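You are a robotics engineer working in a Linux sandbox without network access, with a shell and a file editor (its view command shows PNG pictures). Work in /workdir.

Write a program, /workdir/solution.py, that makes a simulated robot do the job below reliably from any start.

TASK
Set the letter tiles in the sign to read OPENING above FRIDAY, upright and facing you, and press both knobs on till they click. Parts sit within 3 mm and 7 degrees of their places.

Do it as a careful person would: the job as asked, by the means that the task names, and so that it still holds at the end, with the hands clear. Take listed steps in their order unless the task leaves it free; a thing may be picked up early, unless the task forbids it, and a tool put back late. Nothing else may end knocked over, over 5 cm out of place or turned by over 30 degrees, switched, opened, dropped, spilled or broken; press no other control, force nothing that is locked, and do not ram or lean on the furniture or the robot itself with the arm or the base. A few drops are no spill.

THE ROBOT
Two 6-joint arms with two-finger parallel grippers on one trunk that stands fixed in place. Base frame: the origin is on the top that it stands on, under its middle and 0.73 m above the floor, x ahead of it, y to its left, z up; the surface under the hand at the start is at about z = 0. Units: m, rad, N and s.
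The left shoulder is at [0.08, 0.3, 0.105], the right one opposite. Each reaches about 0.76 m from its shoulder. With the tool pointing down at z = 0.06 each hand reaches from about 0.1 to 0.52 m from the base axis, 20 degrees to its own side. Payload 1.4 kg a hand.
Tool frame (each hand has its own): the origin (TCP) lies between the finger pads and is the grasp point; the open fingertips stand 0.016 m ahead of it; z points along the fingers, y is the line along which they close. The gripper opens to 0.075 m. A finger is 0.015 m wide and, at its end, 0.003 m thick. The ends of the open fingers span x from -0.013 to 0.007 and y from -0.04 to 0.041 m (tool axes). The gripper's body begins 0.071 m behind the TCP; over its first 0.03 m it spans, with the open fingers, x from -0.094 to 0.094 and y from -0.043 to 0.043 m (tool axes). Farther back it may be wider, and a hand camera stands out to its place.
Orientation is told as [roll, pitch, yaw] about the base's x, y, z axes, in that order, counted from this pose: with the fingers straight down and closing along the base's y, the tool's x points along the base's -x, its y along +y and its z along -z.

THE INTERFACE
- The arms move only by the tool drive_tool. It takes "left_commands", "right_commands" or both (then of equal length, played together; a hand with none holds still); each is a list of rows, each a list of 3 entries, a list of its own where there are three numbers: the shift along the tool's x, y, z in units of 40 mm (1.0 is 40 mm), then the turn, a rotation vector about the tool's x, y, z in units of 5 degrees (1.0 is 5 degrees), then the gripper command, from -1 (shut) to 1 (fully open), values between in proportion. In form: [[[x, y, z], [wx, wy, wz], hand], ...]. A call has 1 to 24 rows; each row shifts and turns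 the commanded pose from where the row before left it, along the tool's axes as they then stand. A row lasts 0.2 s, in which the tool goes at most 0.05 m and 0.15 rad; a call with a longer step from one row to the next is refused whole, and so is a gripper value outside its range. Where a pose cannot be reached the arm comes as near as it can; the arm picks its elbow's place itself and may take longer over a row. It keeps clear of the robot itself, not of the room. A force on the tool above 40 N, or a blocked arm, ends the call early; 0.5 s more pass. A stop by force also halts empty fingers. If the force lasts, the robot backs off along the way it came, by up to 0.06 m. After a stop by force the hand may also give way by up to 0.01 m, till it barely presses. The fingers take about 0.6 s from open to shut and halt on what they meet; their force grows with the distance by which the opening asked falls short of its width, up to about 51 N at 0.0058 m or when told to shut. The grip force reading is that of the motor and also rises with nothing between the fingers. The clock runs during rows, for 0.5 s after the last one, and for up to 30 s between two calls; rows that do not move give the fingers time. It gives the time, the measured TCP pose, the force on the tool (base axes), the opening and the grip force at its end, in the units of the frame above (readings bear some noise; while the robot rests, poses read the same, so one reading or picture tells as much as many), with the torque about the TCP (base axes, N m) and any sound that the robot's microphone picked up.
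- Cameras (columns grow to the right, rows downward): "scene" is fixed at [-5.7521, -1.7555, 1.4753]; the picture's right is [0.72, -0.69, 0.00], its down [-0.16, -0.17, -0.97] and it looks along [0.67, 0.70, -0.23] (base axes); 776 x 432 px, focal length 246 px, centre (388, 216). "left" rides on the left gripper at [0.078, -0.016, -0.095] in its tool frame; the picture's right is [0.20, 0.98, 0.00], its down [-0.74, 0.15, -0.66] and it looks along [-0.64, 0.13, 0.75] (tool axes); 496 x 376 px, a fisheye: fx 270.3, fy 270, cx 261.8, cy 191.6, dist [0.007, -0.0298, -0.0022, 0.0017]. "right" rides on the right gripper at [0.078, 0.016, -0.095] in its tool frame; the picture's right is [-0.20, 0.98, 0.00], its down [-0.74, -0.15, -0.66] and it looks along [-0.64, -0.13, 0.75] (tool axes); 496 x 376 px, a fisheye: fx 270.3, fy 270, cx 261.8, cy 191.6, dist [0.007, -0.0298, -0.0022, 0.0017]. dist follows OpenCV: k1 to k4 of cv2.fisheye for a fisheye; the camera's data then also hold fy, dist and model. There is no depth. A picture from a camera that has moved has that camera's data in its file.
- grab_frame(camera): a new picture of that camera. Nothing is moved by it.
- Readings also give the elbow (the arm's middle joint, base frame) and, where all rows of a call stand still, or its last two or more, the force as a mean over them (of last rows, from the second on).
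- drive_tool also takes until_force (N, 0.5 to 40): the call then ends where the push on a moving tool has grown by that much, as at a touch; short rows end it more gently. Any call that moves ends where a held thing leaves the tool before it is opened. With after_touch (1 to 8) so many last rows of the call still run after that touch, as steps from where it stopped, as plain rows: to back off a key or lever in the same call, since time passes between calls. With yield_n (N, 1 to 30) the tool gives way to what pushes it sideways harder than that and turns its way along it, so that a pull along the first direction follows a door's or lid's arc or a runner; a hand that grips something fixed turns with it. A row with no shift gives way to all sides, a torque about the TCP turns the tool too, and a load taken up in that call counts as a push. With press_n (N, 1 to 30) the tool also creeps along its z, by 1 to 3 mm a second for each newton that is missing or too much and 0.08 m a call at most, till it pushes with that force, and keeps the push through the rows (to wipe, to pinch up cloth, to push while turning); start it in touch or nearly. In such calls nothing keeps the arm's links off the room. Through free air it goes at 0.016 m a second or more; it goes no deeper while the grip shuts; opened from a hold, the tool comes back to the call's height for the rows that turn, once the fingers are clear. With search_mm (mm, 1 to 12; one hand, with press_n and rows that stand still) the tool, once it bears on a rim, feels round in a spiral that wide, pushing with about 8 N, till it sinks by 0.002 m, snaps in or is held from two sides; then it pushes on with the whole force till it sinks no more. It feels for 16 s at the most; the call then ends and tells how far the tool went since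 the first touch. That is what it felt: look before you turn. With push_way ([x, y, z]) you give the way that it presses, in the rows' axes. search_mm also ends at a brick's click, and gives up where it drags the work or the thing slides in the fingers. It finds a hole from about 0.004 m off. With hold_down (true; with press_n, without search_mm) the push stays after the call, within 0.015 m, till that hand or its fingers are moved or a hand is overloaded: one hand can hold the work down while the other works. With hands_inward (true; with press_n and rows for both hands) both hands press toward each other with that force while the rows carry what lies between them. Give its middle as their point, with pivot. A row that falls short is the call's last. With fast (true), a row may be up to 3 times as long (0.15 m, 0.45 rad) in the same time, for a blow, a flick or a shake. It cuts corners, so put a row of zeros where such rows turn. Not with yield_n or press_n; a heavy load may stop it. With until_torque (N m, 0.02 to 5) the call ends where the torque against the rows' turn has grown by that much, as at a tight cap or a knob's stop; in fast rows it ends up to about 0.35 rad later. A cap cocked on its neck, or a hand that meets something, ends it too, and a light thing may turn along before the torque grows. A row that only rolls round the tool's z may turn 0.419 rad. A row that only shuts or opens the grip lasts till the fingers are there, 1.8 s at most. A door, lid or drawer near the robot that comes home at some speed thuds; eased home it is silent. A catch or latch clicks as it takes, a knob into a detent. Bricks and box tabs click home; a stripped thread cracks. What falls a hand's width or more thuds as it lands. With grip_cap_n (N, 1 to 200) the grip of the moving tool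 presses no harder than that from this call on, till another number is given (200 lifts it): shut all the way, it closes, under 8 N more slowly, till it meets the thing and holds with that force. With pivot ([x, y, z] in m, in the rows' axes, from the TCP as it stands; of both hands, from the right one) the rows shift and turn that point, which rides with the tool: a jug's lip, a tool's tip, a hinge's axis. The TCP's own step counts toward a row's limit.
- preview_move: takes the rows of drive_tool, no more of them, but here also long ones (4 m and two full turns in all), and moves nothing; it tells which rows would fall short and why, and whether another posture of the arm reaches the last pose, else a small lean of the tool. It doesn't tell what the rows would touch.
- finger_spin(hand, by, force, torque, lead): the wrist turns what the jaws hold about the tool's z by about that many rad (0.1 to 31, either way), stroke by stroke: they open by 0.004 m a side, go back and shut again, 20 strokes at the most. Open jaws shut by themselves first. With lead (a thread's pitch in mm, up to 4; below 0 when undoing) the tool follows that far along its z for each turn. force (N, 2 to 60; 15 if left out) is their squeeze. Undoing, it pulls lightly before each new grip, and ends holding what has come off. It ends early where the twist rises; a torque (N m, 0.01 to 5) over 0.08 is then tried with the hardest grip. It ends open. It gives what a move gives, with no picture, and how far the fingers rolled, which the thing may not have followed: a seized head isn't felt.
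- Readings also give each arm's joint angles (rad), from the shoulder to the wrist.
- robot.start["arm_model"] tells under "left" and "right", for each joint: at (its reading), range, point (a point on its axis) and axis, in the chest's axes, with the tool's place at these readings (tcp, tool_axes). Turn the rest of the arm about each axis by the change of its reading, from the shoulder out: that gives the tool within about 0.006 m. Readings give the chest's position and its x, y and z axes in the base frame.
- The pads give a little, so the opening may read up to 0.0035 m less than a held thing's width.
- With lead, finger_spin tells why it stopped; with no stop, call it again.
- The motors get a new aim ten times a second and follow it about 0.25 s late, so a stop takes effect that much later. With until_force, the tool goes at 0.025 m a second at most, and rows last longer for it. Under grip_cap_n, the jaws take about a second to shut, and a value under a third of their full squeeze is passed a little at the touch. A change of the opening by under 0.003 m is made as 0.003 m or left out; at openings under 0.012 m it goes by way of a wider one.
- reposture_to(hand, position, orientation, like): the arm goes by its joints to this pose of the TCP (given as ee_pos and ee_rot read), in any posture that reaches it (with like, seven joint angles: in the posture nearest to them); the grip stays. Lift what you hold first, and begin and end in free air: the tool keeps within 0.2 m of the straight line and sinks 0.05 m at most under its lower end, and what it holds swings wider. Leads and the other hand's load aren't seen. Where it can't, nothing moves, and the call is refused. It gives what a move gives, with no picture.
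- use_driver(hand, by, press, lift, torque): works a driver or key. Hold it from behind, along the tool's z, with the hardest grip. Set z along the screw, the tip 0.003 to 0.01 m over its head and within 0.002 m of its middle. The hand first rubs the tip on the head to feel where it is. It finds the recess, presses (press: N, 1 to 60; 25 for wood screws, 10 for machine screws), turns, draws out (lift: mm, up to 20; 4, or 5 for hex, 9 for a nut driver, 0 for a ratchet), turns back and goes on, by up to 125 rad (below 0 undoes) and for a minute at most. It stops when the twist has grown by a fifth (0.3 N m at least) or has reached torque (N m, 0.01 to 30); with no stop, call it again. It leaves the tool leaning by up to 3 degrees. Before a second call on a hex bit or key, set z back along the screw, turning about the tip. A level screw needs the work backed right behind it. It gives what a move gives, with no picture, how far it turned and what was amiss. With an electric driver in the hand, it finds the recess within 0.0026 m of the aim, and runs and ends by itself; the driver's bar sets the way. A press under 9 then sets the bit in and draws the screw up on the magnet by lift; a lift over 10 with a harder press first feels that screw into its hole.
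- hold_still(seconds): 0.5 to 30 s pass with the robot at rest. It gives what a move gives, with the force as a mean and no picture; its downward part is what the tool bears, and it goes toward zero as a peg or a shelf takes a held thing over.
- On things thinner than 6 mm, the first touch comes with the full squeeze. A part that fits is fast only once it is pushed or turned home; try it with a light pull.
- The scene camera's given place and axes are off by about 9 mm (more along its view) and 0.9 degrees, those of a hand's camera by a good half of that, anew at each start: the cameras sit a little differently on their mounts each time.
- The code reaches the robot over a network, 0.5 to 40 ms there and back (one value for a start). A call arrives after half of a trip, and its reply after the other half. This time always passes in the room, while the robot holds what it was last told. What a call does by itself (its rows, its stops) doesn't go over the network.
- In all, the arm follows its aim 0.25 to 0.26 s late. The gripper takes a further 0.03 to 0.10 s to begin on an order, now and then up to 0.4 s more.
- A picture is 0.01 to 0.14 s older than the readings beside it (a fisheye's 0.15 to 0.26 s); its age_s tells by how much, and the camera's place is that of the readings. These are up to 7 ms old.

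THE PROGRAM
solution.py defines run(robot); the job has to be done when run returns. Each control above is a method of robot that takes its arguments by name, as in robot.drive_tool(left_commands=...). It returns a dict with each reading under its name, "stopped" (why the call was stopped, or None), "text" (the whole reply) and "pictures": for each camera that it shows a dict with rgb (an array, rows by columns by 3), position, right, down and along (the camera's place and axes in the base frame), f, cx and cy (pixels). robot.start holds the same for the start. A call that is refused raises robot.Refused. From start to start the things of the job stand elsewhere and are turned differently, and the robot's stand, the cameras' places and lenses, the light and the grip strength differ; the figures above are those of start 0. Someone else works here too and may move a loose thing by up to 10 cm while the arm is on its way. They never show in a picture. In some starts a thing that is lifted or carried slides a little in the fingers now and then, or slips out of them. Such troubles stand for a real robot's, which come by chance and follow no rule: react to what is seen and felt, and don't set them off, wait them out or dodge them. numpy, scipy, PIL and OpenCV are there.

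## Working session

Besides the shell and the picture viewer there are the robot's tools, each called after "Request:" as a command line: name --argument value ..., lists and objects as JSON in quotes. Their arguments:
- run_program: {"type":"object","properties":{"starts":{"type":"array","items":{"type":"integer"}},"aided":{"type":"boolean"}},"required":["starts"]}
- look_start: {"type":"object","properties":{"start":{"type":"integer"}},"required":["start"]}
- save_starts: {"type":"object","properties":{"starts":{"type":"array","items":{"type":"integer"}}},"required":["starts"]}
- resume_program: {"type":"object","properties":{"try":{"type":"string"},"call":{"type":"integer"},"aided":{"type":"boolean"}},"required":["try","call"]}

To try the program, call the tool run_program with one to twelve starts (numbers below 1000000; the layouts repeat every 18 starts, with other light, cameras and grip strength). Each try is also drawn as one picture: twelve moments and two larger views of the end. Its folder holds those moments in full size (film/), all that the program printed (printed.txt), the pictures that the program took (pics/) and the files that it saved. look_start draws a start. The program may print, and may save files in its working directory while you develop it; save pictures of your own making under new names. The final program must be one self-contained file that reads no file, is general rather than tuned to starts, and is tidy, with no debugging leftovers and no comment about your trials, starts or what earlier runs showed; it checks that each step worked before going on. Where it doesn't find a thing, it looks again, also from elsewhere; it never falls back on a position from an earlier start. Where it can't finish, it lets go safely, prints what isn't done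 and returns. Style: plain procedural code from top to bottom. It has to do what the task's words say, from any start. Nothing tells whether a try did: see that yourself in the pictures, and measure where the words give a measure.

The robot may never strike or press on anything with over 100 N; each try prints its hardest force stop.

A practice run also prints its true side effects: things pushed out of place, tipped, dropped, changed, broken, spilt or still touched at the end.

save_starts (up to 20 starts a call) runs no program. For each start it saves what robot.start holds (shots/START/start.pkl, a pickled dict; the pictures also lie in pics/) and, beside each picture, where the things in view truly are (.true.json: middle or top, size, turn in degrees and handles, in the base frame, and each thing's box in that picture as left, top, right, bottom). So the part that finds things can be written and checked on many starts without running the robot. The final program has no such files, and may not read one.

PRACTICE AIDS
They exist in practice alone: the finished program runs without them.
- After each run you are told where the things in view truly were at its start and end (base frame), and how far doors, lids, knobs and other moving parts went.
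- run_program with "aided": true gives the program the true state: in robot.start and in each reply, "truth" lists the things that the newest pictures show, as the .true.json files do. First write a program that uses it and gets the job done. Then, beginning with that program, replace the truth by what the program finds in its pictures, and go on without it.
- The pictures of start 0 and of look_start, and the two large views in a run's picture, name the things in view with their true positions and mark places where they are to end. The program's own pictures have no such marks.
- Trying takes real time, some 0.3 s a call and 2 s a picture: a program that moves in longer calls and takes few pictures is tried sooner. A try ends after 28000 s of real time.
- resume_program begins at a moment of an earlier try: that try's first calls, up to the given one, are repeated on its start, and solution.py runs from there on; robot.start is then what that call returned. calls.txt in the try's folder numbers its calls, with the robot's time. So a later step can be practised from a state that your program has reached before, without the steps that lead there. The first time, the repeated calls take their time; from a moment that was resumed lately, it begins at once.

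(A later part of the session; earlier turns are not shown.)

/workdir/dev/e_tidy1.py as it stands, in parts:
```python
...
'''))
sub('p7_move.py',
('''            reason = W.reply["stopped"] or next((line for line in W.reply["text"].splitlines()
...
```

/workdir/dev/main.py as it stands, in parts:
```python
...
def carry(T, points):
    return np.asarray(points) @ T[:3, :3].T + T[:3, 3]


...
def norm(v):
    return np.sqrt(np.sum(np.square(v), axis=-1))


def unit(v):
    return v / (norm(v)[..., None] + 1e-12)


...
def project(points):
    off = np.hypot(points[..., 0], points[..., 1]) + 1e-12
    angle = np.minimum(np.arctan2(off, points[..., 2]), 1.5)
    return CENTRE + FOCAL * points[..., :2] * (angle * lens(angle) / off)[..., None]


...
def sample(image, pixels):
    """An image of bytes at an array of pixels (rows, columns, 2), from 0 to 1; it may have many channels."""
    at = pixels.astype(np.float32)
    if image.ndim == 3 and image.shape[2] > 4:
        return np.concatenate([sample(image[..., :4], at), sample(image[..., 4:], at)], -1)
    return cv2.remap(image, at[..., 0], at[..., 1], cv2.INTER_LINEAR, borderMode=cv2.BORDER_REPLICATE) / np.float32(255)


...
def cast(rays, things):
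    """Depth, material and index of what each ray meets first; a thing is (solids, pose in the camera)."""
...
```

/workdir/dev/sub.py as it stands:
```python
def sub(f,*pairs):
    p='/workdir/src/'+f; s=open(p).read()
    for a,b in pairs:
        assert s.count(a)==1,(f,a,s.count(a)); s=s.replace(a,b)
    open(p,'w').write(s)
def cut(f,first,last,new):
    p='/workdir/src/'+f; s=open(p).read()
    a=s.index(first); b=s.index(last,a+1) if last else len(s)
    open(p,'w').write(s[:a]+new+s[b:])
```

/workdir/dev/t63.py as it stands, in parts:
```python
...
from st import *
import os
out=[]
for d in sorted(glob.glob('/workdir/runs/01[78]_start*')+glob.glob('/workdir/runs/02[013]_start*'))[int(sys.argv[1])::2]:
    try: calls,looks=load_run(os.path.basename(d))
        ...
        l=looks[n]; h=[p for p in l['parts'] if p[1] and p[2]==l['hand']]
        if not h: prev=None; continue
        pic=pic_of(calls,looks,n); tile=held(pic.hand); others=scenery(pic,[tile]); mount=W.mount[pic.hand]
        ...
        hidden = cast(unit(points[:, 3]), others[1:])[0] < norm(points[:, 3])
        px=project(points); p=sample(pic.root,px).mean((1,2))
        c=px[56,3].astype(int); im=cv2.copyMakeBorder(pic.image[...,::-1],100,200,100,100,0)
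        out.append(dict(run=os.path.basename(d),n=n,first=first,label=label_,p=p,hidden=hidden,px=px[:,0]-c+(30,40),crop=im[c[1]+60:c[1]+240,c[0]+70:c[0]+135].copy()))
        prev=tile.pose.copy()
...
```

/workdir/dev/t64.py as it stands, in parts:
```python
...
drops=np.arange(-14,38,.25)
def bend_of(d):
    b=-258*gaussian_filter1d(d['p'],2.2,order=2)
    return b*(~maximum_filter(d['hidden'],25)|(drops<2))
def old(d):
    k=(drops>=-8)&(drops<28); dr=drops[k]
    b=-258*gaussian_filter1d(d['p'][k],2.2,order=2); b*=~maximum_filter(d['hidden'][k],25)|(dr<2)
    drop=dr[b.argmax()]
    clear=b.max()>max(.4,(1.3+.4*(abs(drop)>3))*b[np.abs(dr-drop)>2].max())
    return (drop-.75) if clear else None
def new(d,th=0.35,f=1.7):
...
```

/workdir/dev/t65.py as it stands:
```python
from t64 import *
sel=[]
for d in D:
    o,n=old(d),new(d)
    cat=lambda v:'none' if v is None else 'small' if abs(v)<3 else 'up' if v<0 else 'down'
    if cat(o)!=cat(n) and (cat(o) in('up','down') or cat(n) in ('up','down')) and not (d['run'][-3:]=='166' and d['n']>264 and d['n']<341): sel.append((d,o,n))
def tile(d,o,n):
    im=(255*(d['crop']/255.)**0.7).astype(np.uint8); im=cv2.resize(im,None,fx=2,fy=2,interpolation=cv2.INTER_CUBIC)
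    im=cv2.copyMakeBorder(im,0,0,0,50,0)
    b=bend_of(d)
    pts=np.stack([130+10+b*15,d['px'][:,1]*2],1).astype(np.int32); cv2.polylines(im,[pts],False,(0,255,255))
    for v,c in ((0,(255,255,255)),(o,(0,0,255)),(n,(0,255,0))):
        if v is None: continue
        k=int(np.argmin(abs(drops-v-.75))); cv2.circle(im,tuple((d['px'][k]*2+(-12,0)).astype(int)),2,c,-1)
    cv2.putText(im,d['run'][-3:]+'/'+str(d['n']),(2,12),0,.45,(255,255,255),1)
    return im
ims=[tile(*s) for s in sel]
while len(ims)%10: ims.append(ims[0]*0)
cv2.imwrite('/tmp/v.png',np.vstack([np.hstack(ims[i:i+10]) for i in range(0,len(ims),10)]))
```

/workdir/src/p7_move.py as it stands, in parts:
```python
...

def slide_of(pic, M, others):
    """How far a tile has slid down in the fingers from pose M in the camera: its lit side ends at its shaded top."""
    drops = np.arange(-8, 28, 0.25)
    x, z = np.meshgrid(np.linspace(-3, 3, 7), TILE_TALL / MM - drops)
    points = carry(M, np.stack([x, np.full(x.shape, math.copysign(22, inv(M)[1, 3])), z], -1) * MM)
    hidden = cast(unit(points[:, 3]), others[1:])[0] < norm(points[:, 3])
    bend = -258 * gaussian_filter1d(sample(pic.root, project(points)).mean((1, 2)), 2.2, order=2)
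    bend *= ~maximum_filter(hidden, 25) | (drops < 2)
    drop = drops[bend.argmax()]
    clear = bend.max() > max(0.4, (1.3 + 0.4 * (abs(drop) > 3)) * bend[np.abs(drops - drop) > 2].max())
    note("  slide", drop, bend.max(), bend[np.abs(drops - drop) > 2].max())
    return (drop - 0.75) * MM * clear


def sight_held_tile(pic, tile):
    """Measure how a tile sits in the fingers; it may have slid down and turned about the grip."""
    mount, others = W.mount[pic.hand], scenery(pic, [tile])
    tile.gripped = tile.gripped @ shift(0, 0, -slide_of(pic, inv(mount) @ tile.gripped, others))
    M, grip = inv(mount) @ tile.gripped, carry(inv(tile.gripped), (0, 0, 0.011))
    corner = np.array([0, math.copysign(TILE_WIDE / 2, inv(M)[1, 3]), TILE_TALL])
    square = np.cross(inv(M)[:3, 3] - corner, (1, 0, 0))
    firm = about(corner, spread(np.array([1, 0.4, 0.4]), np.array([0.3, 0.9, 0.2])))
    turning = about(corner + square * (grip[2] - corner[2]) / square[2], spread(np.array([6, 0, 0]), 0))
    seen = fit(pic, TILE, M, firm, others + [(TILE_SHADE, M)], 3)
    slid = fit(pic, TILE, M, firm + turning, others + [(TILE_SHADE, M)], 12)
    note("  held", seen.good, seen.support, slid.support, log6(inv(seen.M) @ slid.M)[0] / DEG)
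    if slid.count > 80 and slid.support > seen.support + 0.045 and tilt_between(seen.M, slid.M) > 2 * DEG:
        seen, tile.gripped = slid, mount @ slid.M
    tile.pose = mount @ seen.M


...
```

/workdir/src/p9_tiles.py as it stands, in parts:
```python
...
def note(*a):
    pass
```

View /tmp/v.png

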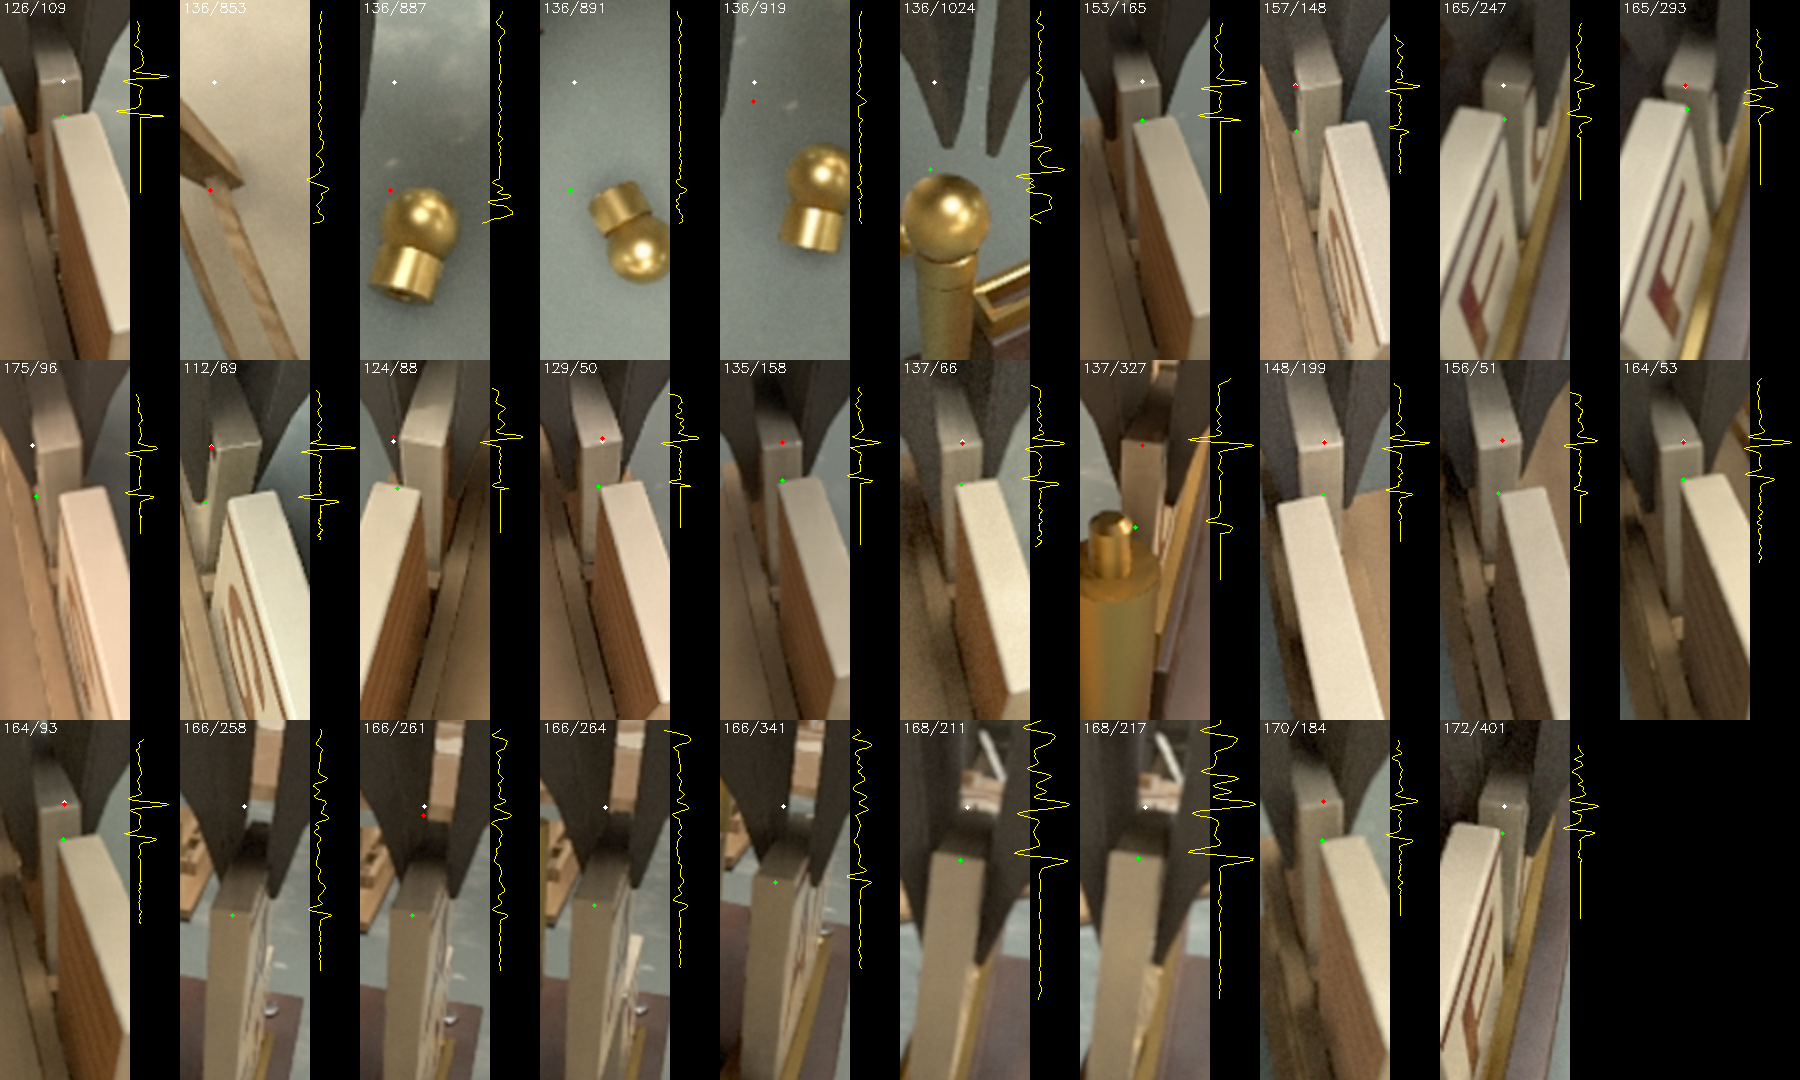

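```bash
cd /workdir/dev; python3 - <<'EOF'
s=open('t63.py').read()
s=s.replace("        px=project(points);","""        hid={}
        for xx in (-9,-7,-5,5,7,9):
            P=carry(M,np.stack([np.full(len(drops),xx),np.full(len(drops),side),z[:,0]],-1)*MM); hid[xx]=cast(unit(P),others[1:])[0]<norm(P)
        px=project(points);""").replace("hidden=hidden,","hidden=hidden,hid=hid,")
s=s.replace("if not h: prev=None; continue","if not h or 'knob' in str(h[0][0]): prev=None; continue")
open('t63.py','w').write(s)
EOF
time (python3 t63.py 0 & python3 t63.py 1; wait)
```

```text
1677
1737
real	1m13.092s
user	2m17.902s
sys	0m2.600s
```

```bash
cd /workdir/dev; python3 - <<'EOF'
s=open('t64.py').read()
s=s.replace("""    return b*(~maximum_filter(d['hidden'],25)|(drops<2))""","""    h=d['hidden']|d['hid'][-W_]|d['hid'][W_]
    return b*(~maximum_filter(h,25)|(drops<2))""").replace("def bend_of","import os\nW_=int(os.environ.get('W',7))\ndef bend_of")
open('t64.py','w').write(s)
EOF
for w in 5 7 9; do W=$w python3 t64.py | grep -v start166; done
```

```text
Counter({('small', 'small'): 3052, ('down', 'down'): 280, ('none', 'down'): 26, ('none', 'none'): 23, ('none', 'small'): 13, ('small', 'none'): 12, ('small', 'down'): 4, ('down', 'none'): 3, ('up', 'up'): 1})
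018_start126 109 True 0.0 None 10.0
018_start136 853 False 0.0 27.0 None
018_start136 887 True 0.0 27.0 None
018_start136 891 False -0.0 None 27.0
018_start136 919 True 0.0 4.25 None
018_start136 1024 True 0.0 None 21.25
021_start153 165 True 0.0 None 11.25
017_start124 88 True 0.0 -1.5 17.0
018_start129 50 True 0.0 -1.0 17.0
018_start135 158 True 0.0 0.25 12.25
023_start168 211 False 0.0 None 9.25
023_start168 217 False -0.0 None 9.0
Counter({('small', 'small'): 3052, ('down', 'down'): 280, ('none', 'down'): 26, ('none', 'none'): 23, ('none', 'small'): 13, ('small', 'none'): 12, ('small', 'down'): 4, ('down', 'none'): 3, ('up', 'up'): 1})
018_start126 109 True 0.0 None 10.0
018_start136 853 False 0.0 27.0 None
018_start136 887 True 0.0 27.0 None
018_start136 891 False -0.0 None 27.0
018_start136 919 True 0.0 4.25 None
018_start136 1024 True 0.0 None 21.25
021_start153 165 True 0.0 None 11.25
017_start124 88 True 0.0 -1.5 17.0
018_start129 50 True 0.0 -1.0 17.0
018_start135 158 True 0.0 0.25 12.25
023_start168 211 False 0.0 None 9.25
023_start168 217 False -0.0 None 9.0
Counter({('small', 'small'): 3052, ('down', 'down'): 280, ('none', 'down'): 26, ('none', 'none'): 23, ('none', 'small'): 13, ('small', 'none'): 12, ('small', 'down'): 4, ('down', 'none'): 3, ('up', 'up'): 1})
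018_start126 109 True 0.0 None 10.0
018_start136 853 False 0.0 27.0 None
018_start136 887 True 0.0 27.0 None
018_start136 891 False -0.0 None 27.0
018_start136 919 True 0.0 4.25 None
018_start136 1024 True 0.0 None 21.25
021_start153 165 True 0.0 None 11.25
017_start124 88 True 0.0 -1.5 17.0
018_start129 50 True 0.0 -1.0 17.0
018_start135 158 True 0.0 0.25 12.25
023_start168 211 False 0.0 None 9.25
023_start168 217 False -0.0 None 9.0
```

```bash
cd /workdir/dev; sed -i 's/maximum_filter(h,25)/maximum_filter(h,int(os.environ.get("F",25)))/' t64.py; for f in 41 57 73; do W=5 F=$f python3 t64.py | grep -v -E "start166|start136"; done
cat > t66.py <<'EOF'
from t64 import *
from t65 import tile
cat=lambda v:'none' if v is None else 'small' if abs(v)<3 else 'up' if v<0 else 'down'
ims=[tile(d,old(d),new(d)) for d in D if cat(new(d)) in ('none','up') and 'start136' not in d['run']]
print(len(ims))
while len(ims)%10: ims.append(ims[0]*0)
cv2.imwrite('/tmp/v.png',np.vstack([np.hstack(ims[i:i+10]) for i in range(0,len(ims),10)]))
EOF
W=5 F=57 python3 t66.py
```

```text
Counter({('small', 'small'): 3059, ('down', 'down'): 279, ('none', 'down'): 24, ('none', 'none'): 23, ('none', 'small'): 15, ('small', 'none'): 8, ('down', 'none'): 4, ('up', 'up'): 1, ('small', 'down'): 1})
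018_start126 354 False 0.3 8.25 None
023_start168 211 False 0.0 None 9.25
023_start168 217 False -0.0 None 9.0
Counter({('small', 'small'): 3058, ('down', 'down'): 273, ('none', 'none'): 24, ('none', 'down'): 24, ('none', 'small'): 14, ('down', 'none'): 10, ('small', 'none'): 9, ('up', 'up'): 1, ('small', 'down'): 1})
018_start126 354 False 0.3 8.25 None
018_start126 360 False 0.0 8.25 None
018_start126 380 False -0.2 8.0 None
018_start126 386 False 0.0 8.25 None
018_start126 396 False 0.0 8.25 None
018_start126 412 False 0.1 8.25 None
018_start126 422 False 0.0 8.25 None
023_start168 211 False 0.0 None 9.25
023_start168 217 False -0.0 None 9.0
Counter({('small', 'small'): 3056, ('down', 'down'): 271, ('none', 'none'): 24, ('none', 'down'): 24, ('none', 'small'): 14, ('down', 'none'): 11, ('small', 'none'): 11, ('down', 'small'): 1, ('up', 'up'): 1, ('small', 'down'): 1})
018_start126 354 False 0.3 8.25 None
018_start126 360 False 0.0 8.25 None
018_start126 380 False -0.2 8.0 None
018_start126 386 False 0.0 8.25 None
018_start126 396 False 0.0 8.25 None
018_start126 412 False 0.1 8.25 None
018_start126 414 False -0.1 8.0 None
018_start126 422 False 0.0 8.25 None
018_start133 233 False 0.2 6.75 2.75
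023_start168 211 False 0.0 None 9.25
023_start168 217 False -0.0 None 9.0
23
```

View /tmp/v.png

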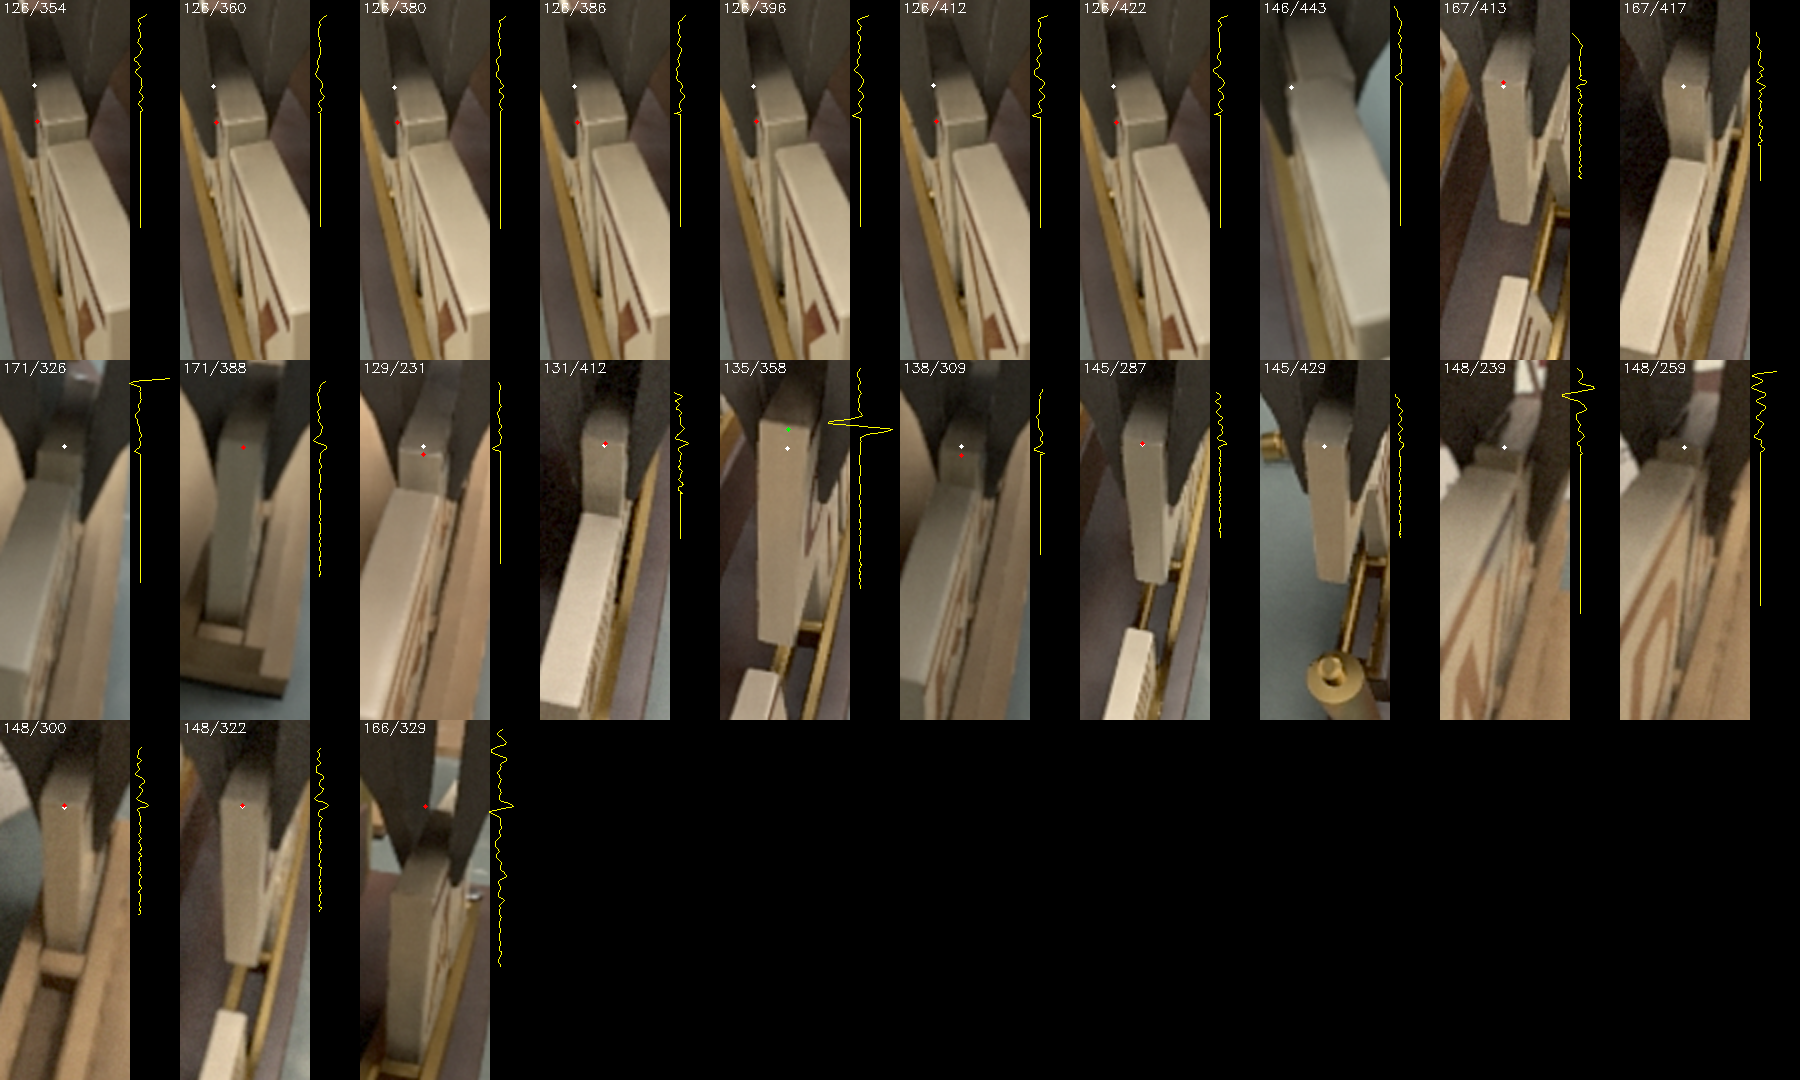

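```bash
cd /workdir/dev; python3 - <<'EOF'
from sub import *
cut('p7_move.py','def slide_of','def sight_held_tile','''def slide_of(pic, M, others):
    """How far a tile has slid down in the fingers from pose M in the camera: its lit side ends at its shaded top."""
    drops = np.arange(-14, 38, 0.25)
    x, z = np.meshgrid(np.arange(-5, 6), TILE_TALL / MM - drops)
    points = carry(M, np.stack([x, np.full(x.shape, math.copysign(22, inv(M)[1, 3])), z], -1) * MM)
    hidden = np.any([cast(unit(points[:, k]), others[1:])[0] < norm(points[:, k]) for k in (0, 5, 10)], 0)
    bend = -258 * gaussian_filter1d(sample(pic.root, project(points[:, 2:-2])).mean((1, 2)), 2.2, order=2)
    bend *= ~maximum_filter(hidden, 41) | (drops < 2)
    below = np.array([bend[(drops > drop + 2) & (drops < 31)].max(initial=0) for drop in drops])
    score = (bend - 1.7 * below) * (bend == maximum_filter(bend, 17)) * (drops >= -7) * (drops <= 28)
    note("  slide", drops[score.argmax()], score.max())
    return (drops[score.argmax()] - 0.75) * MM * (score.max() > 0.35)


''')
EOF
cat ../src/p9_tiles.py; cat ../src/pz_run.py
```

```text
# ---------------------------------------------------------------- carrying tiles

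GRIP_SLACK = np.array([3 * DEG, 3 * DEG, 3 * DEG, 2 * MM, 1 * MM, 1.5 * MM])
SLOT_SLACK = np.array([1.3 * DEG, 2 * DEG, 1.2 * DEG, 0.5 * MM, 1.3 * MM, 1.3 * MM])

# A tile enters its slot with one corner first. The ways that are tried in turn: which corner (1 is the handier one),
# the tilt in degrees, and in millimetres how far from the slot's end the corner enters and how far off its middle line.
ENTRIES = [(1, 6, 4.5, 0), (1, 8, 7, 0), (1, 6, 4.5, 0.9), (1, 6, 4.5, -0.9),
           (-1, 6, 4.5, 0), (1, 10, 4, 0), (-1, 8, 7, 0)]


def lose(part):
    part.pose = tool_now(part.where) @ part.pose
    part.where = "lost"


def rise_heights(first, last):
    return np.linspace(first, last, 2 + int(abs(last - first) / 0.018))


def look_at(hand, name):
    """Look, and make sure that a fixture is seen; one that isn't may have been pushed."""
    pic = look(hand)
    if not sees(pic, name):
        loosen(name, 5)
        pic = look(hand)
    if not sees(pic, name):
        W.doubted.add(name)
        raise Trouble(f"the {name} fixture is not seen where it was")
    return pic


def loosen(name, doubt=1):
    """A holder that was touched may have shifted a little."""
    at = FIXTURE_AT[name]
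    W.cov[at, at] += (doubt * np.diag([1 * MM, 1 * MM, 0.4 * DEG])) ** 2 * (0.1 if name == "sign" else 1)


def clamped(pose):
    """A tile's pose in the tool, laid flat between the fingers."""
    normal = pose[:3, 0]
    R = rot(np.cross(normal, (0, math.copysign(1, normal[1]), 0))) @ pose[:3, :3]
    return frame(R, pose[:3, 3] * (1, 0, 1))


def grip_tile(hand, tile, grip):
    """Grip a tile in its slot by its faces."""
    def grip_poses(heights):
        S = seat_pose(seat) @ shift(carry(tile.pose, (0, 0, 0.05))[0] * 0.5, tile.pose[1, 3], 0)
        poses = seat_column(hand, S, face_grip(*grip), heights)
        if not poses:
            raise Trouble(f"the {hand} arm does not reach {tile.name}")
        return poses

    def offset(height):
        return (tool_now(hand)[:3, 3] - grip_poses([height])[0][:3, 3]) @ seat_pose(seat)[:3, :3]

    seat = tile.seat
    park(OTHER[hand])
    W.grip[hand] = PICK_OPENING
    travel(hand, joints_or_trouble(hand, grip_poses(rise_heights(0, 0.045))[-1]))
    sight_seated(look_at(hand, seat.fixture), tile)
    note("pick", hand, tile.name, offset(0.045) / MM)
    if abs(offset(0.045)[0]) > 6 * MM:
        follow(hand, grip_poses([0.04]))
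        sight_seated(look_at(hand, seat.fixture), tile)
    follow(hand, grip_poses(rise_heights(0, 0.032))[::-1], free=False)
    sight_seated(look(hand), tile)
    if offset(0)[2] > 12 * MM:
        raise Trouble(f"the fingers do not pass down over {tile.name}")
    for _ in range(3):
        note("pick", hand, tile.name, offset(0) / MM)
        if (np.abs(offset(0)) < np.array([2, 3.5, 3]) * MM).all():
            break
        nudge(hand, np.eye(4), grip_poses([0])[0], GRIP_SLACK)
    set_grip(hand, SHUT)
    if not 5 * MM < W.opening[hand] < 12 * MM:
        set_grip(hand, PICK_OPENING)
        W.doubted.add(seat.fixture)
        raise Trouble(f"{tile.name} is not gripped")
    stood = seat_pose(seat) @ shift(0, tile.pose[1, 3], 0) @ aslant(tile.slant)
    tile.pose = tile.gripped = clamped(inv(tool_now(hand)) @ stood)
    tile.where = hand
    look(hand)
    loosen(seat.fixture)


def slot_poses(hand, tile, seat, heights, aside=0.0, tilt=0.0, across=0.0):
    """The tool's poses for holding a tile at some heights over the floor of a slot."""
    poses = seat_column(hand, seat_pose(seat) @ frame(rx(tilt), (across, aside, 0)), inv(tile.pose), heights)
    if not poses:
        raise Trouble(f"the {hand} arm does not reach slot {seat.name}")
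    return poses


def slot_offset(hand, tile, seat):
    """How the tile in the hand is turned and shifted from its place in a slot."""
    return log6(inv(seat_pose(seat)) @ tool_now(hand) @ tile.pose)


def handier_corner(hand, tile, seat):
    """Whether a tile had better enter with its left (1) or its right (-1) corner first; its top leans that way."""
    def cost(side):
        S = seat_pose(seat) @ frame(rx(-side * 6 * DEG), (0, -side * 3 * MM, 0))
        poses = seat_column(hand, S, inv(tile.pose), [seat.wall + 0.006])
        if not poses:
            return math.inf
        beside = any(side * (other.seat.place[1] - seat.place[1]) > 0 for other in neighbours(seat))
        clear = gap(obstacles(hand), poses[0], hand_balls(hand, TILE_THICK))
        lean = tilt_between(poses[0], S @ inv(tile.pose)) / DEG
        return 5 * beside + lean + max(0, 5 - clear / MM) + 0.5 * side * tile.pose[0, 1]

    return min((1, -1), key=cost)


def enter_slot(hand, tile, seat, rim, side, tilt, inside, across):
    """Dip one corner of the tile into the slot, slide it to the slot's end and go down. Tells if the aim was true."""
    def pose(corner_height, aside, tilt):
        height = rim + corner_height + TILE_WIDE / 2 * math.sin(tilt)
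        return slot_poses(hand, tile, seat, [height], side * aside, -side * tilt, across)[0]

    def miss():
        off = log6(inv(pose(3.5 * MM, 1.2 * MM - inside, tilt) @ tile.pose) @ tool_now(hand) @ tile.pose)
        return np.array([abs(off[3]) + abs(off[2]) * TILE_WIDE / 2, abs(off[4]), abs(off[5]), abs(off[0])])

    for _ in range(4):
        note("  hover", miss() / (MM, MM, MM, DEG), slot_offset(hand, tile, seat) / ([DEG] * 3 + [MM] * 3))
        if (miss() < (1.1 * MM, 2 * MM, 3 * MM, 2 * DEG)).all():
            break
        nudge(hand, tile.pose, pose(3.5 * MM, 1.2 * MM - inside, tilt) @ tile.pose, SLOT_SLACK)
    dip = correction(hand, tile.pose, pose(-4.5 * MM, 1.2 * MM - inside, tilt) @ tile.pose, SLOT_SLACK)
    slide = [joints_or_trouble(hand, T) for T in (pose(-5.5 * MM, 4 * MM, tilt), pose(-9 * MM, 2.5 * MM, tilt / 2))]
    move(hand, [dip] + slide, 0.006, False)
    off = slot_offset(hand, tile, seat)
    note("  entered", off[3:] / MM, off[:3] / DEG, W.reply[hand + "_wrist_force"])
    return abs(off[3] - across) + abs(off[2]) * TILE_WIDE / 2 < 1.1 * MM


def push_home(hand, tile, seat):
    """Set a tile that is in its slot upright, and push it down to the floor."""
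    for depth in (1 * MM, 4 * MM):
        off = slot_offset(hand, tile, seat)
        if off[5] > 2.5 * MM or abs(off[0]) > 3 * DEG:
            nudge(hand, tile.pose, slot_poses(hand, tile, seat, [-depth])[0] @ tile.pose, SLOT_SLACK, False)
            note("  pushed", slot_offset(hand, tile, seat) / ([DEG] * 3 + [MM] * 3), W.reply[hand + "_wrist_force"])


def leave_tile(hand, tile, seat):
    """Let go of a tile in its slot, rise from it and see how it stands."""
    grip = inv(tile.pose)
    tile.where, tile.seat, tile.pose, tile.slant, tile.wedged = "seated", seat, np.eye(4), 0.0, False
    set_grip(hand, PICK_OPENING - 2 * MM, 2)
    loosen(seat.fixture)
    follow(hand, seat_column(hand, seat_pose(seat), grip, rise_heights(0.012, 0.045)))
    seen = sight_seated(look(hand), tile, 2)
    if seen.good < 0.6 or tile.pose[2, 3] > 4 * MM:
        W.doubted.add(seat.fixture)


def seat_tile(hand, tile, seat):
    """Set the tile in the hand down in a slot, and let go."""
    def height():
        return slot_offset(hand, tile, seat)[5]

    beside = [np.sign(seat.place[1] - other.seat.place[1]) for other in neighbours(seat)]
    aside = 3 * MM * sum(beside)
    travel(hand, joints_or_trouble(hand, slot_poses(hand, tile, seat, rise_heights(0, 0.088), aside)[-1]))
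    look_at(hand, seat.fixture)
    note("seat", hand, tile.name, seat.name, slot_offset(hand, tile, seat) / ([DEG] * 3 + [MM] * 3))
    if beside and height() > TILE_TALL - 4 * MM:
        for wander in (0, 3 * MM, -3 * MM):
            if height() < TILE_TALL + 3 * MM or abs(slot_offset(hand, tile, seat)[4] - aside - wander) > 3 * MM:
                follow(hand, slot_poses(hand, tile, seat, [0.073], aside + wander))
            follow(hand, slot_poses(hand, tile, seat, [0.055], aside + wander), free=False)
            if height() < TILE_TALL - 5 * MM:
                break
            look_at(hand, seat.fixture)
        else:
            raise Trouble(f"{tile.name} does not pass its neighbours")
    handy, higher, tried = handier_corner(hand, tile, seat), 0.0, 0
    heights = rise_heights(seat.wall + 0.016, max(seat.wall + 0.017, height() - 0.012))
    path = slot_poses(hand, tile, seat, heights, aside / 2)[::-1]
    for _ in range(12):
        corner, tilt, inside, across = ENTRIES[int(tried) % len(ENTRIES)] * np.array([handy, DEG, MM, MM])
        rim = seat.wall + higher
        path += slot_poses(hand, tile, seat, [rim + 0.007], corner * (1.2 * MM - inside), -corner * tilt, across)
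        follow(hand, path)
        look_at(hand, seat.fixture)
        tried += 1 if enter_slot(hand, tile, seat, rim, corner, tilt, inside, across) else 0.5
        if height() < rim - 2.5 * MM:
            push_home(hand, tile, seat)
        look(hand)
        if height() < higher + 0.42 * seat.wall:
            break
        higher = max(higher, min(height() - seat.wall - 2.5 * MM, 8 * MM))
        note("  blocked", height() / MM, higher / MM)
        path = slot_poses(hand, tile, seat, [rim + 0.004], slot_offset(hand, tile, seat)[4])
    else:
        raise Trouble(f"{tile.name} does not go into slot {seat.name}")
    leave_tile(hand, tile, seat)


def spare_seats(hand, tile):
    """Free slots that the hand can set its tile in as it now holds it, the handiest first."""
    ranked, room, balls = [], obstacles(hand), hand_balls(hand, PICK_OPENING)
    for seat in W.seats:
        S = seat_pose(seat)
        poses = seat_column(hand, S, inv(tile.pose), [0, seat.wall + 0.008, 0.045, 0.078])
        if not occupant(seat) and len(poses) == 4:
            clear = min(arm_gap(room, hand, joints_for(hand, T), balls) for T in poses)
            lean = tilt_between(poses[1], S @ inv(tile.pose)) / DEG
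            if clear > 2 * MM and lean < 9:
                cost = 0.1 * lean + 0.3 * len(neighbours(seat)) + (seat.fixture == "sign")
                ranked.append((cost + 2 * W.misses.count(seat.name), seat))
    return [seat for _, seat in sorted(ranked, key=lambda trial: trial[0])]


def carry_tile(tile, seat):
    """Carry a tile from its slot to another; if it doesn't go in there, set it in any other slot."""
    _, hand, grip = best_hop(tile.seat, seat)
    print(f"{tile.name}: from {tile.seat.name} to {seat.name} with the {hand} hand")
    keys = [(hand, place.name, grip) for place in (tile.seat, seat)]
    try:
        grip_tile(hand, tile, grip)
        follow(hand, slot_poses(hand, tile, tile.seat, rise_heights(0.012, 0.09)))
    except Trouble as trouble:
        recover(hand, trouble, keys[0])
    for failures in range(5):
        if tile.where != hand:
            return
        try:
            seat_tile(hand, tile, seat)
        except Trouble as trouble:
            recover(hand, trouble, None if failures else keys[1])
            W.misses.append(seat.name)
            if tile.where == hand and (failures or "reach" in str(trouble) or "go into" in str(trouble)):
                seat = (spare_seats(hand, tile) + [seat])[0]


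def straighten(tile):
    """Grip a tile that is wedged in its slot, ease it up a little and push it home."""
    _, hand, grip = best_hop(tile.seat, tile.seat)
    print(f"{tile.name}: straight in {tile.seat.name} with the {hand} hand")
    grip_tile(hand, tile, grip)
    follow(hand, slot_poses(hand, tile, tile.seat, [0.004]), 0.005, False)
    push_home(hand, tile, tile.seat)
    leave_tile(hand, tile, tile.seat)


def recover(hand, trouble, key=None):
    """Get clear after a step that failed, and make the way in which it was tried less likely to be chosen again."""
    print(f"{trouble}; trying anew")
    if key:
        W.costs[key] += 0.5
        W.costs = {key: cost for key, cost in W.costs.items() if len(key) != 2}
    try:
        withdraw(hand)
    except Trouble as further:
        print(further)
    if held(hand):
        look(hand)


def note(*a):
    pass


# ---------------------------------------------------------------- the job

def attempt(step, *arguments):
    """Do a step; if it fails, say why and get the hands clear. Tells whether it worked."""
    try:
        step(*arguments)
        return True
    except Trouble as trouble:
        print(f"{trouble}; trying anew")
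    for hand in SIDE:
        try:
            withdraw(hand)
        except Trouble as trouble:
            print(trouble)
    return False


def begin(robot):
    vars(W).clear()
    W.robot, W.q, W.opening, W.mount, W.costs = robot, {}, {}, {}, {}
    W.parts, W.found, W.doubted, W.adrift, W.misses, W.clicks, W.leaning = [], set(), set(), set(SIDE), [], 0, False
    take_reply(robot.start)
    W.command = {hand: W.q[hand].copy() for hand in SIDE}
    W.grip = {hand: 0.075 for hand in SIDE}
    W.wrist_stop = {hand: math.inf for hand in SIDE}
    W.trail = {hand: TRAIL.copy() for hand in SIDE}
    W.trail_cov = {hand: np.array([np.diag(row ** 2) for row in TRAIL_SPREAD]) for hand in SIDE}
    W.tiles = []
    W.knobs = [Record(name=f"the {count} knob", shape=KNOB, where="lost", pose=NOWHERE, failed=[], clicked=False)
               for count in ("first", "second")]
    reset_filter()
    make_seats()


def take_stock():
    """Find the fixtures, read the tiles in the holders and find the knobs."""
    rise_from_start()
    pics = survey()
    W.tiles = [Record(name="a spare tile", shape=TILE, where="seated", seat=seat, pose=np.eye(4), slant=0.0,
                      wedged=False, eased=0, letter=None, votes=0, views=0)
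               for seat in W.seats if seat.fixture != "sign"]
    W.parts = W.tiles + W.knobs
    for knob in W.knobs:
        sight_loose(pics, knob, math.inf)
    for hand in SIDE:
        attempt(inspect, hand)
    give_letters()
    note("letters", "".join(tile.letter or "-" for tile in W.tiles), np.array([np.max(tile.votes / (tile.views + 1e-6)) for tile in W.tiles]))
    for knob in W.knobs:
        if knob.where == "lost":
            attempt(search, knob, pics)


def clear_sign():
    """A knob on or beside the sign is hard to take while the tiles stand there: move it away first."""
    for knob in W.knobs * 8:
        free_hands()
        if knob.where == "lost" and knob.pose is not NOWHERE:
            attempt(search, knob)
        if knob.where == "loose" and gap_to_sign(knob.pose[:3, 3]) < 0.045:
            cost, *way = best_shift(knob, 0.06)
            if cost < math.inf:
                attempt(shift_knob, knob, *way)
            else:
                make_room(knob)
                knob.where = "lost"


def make_room(knob):
    """Take the sign's tile that is most in the way of reaching for a knob back to a holder, if there is one."""
    def distance(tile):
        return norm(pose_of(tile)[:2, 3] - knob.pose[:2, 3] + (0.02, 0))

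    near = [tile for tile in W.tiles if is_done(tile) and distance(tile) < 0.11]
    if near:
        tile = min(near, key=distance)
        seat = min((seat for seat in W.seats if not occupant(seat) and seat.fixture != "sign"),
                   key=lambda seat: hop_cost(tile.seat, seat))
        if hop_cost(tile.seat, seat) < math.inf:
            carry_tile(tile, seat)


def free_hands():
    """Put down what a hand still holds after a step that failed: a tile in a free slot, else on the table."""
    for hand in list(SIDE) * 2:
        part = held(hand)
        for seat in spare_seats(hand, part)[:2] if part and part.shape is TILE else []:
            if held(hand):
                attempt(seat_tile, hand, part, seat)
        if held(hand):
            attempt(lay_aside, hand, part)
    if any(map(held, SIDE)):
        raise Trouble("a hand finds no place for what it holds")


def set_tiles():
    """Carry the tiles to their slots, look the sign over, and straighten those that are wedged."""
    checked = False
    for _ in range(50):
        free_hands()
        for name in sorted(W.doubted):
            attempt(inspect, name)
        tile, seat = next_hop()
        wedged = [tile for tile in W.tiles if is_done(tile) and tile.wedged and tile.eased < 3]
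        if tile:
            carry_tile(tile, seat)
        elif wedged:
            wedged[0].eased += 1
            attempt(straighten, wedged[0])
        elif checked:
            return
        checked = not (tile or wedged) and attempt(inspect, "sign")


def set_knobs():
    """Put both knobs on their posts and press them home, the handier one first."""
    def effort(knob):
        return best_mounting(knob, knob.pose)[0] if knob.where == "loose" else -1

    W.costs = {key: cost for key, cost in W.costs.items() if len(key) != 4}
    failures = {knob.name: 0 for knob in W.knobs}
    for _ in range(24):
        free_hands()
        waiting = [knob for knob in W.knobs if not knob.clicked and failures[knob.name] < 4]
        if waiting:
            knob = min(waiting, key=effort)
            failures[knob.name] += not attempt(advance_knob, knob)


def run(robot):
    begin(robot)
    try:
        take_stock()
        for _ in range(4):
            if not all(knob.clicked for knob in W.knobs):
                clear_sign()
                set_tiles()
                set_knobs()
        set_tiles()
    except Trouble as trouble:
        print(trouble)
    for hand in SIDE:
        attempt(park, hand)
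    undone = [f"slot {seat.name} lacks its {seat.letter}" for seat in W.seats
              if seat.fixture == "sign" and not (occupant(seat) and is_done(occupant(seat)))]
    undone += [f"{tile.name} is wedged" for tile in W.tiles if is_done(tile) and tile.wedged]
    undone += [f"{knob.name} is not pressed on" for knob in W.knobs if not knob.clicked]
    print("Not done: " + "; ".join(undone) if undone else "The sign is set and both knobs have clicked.")
```

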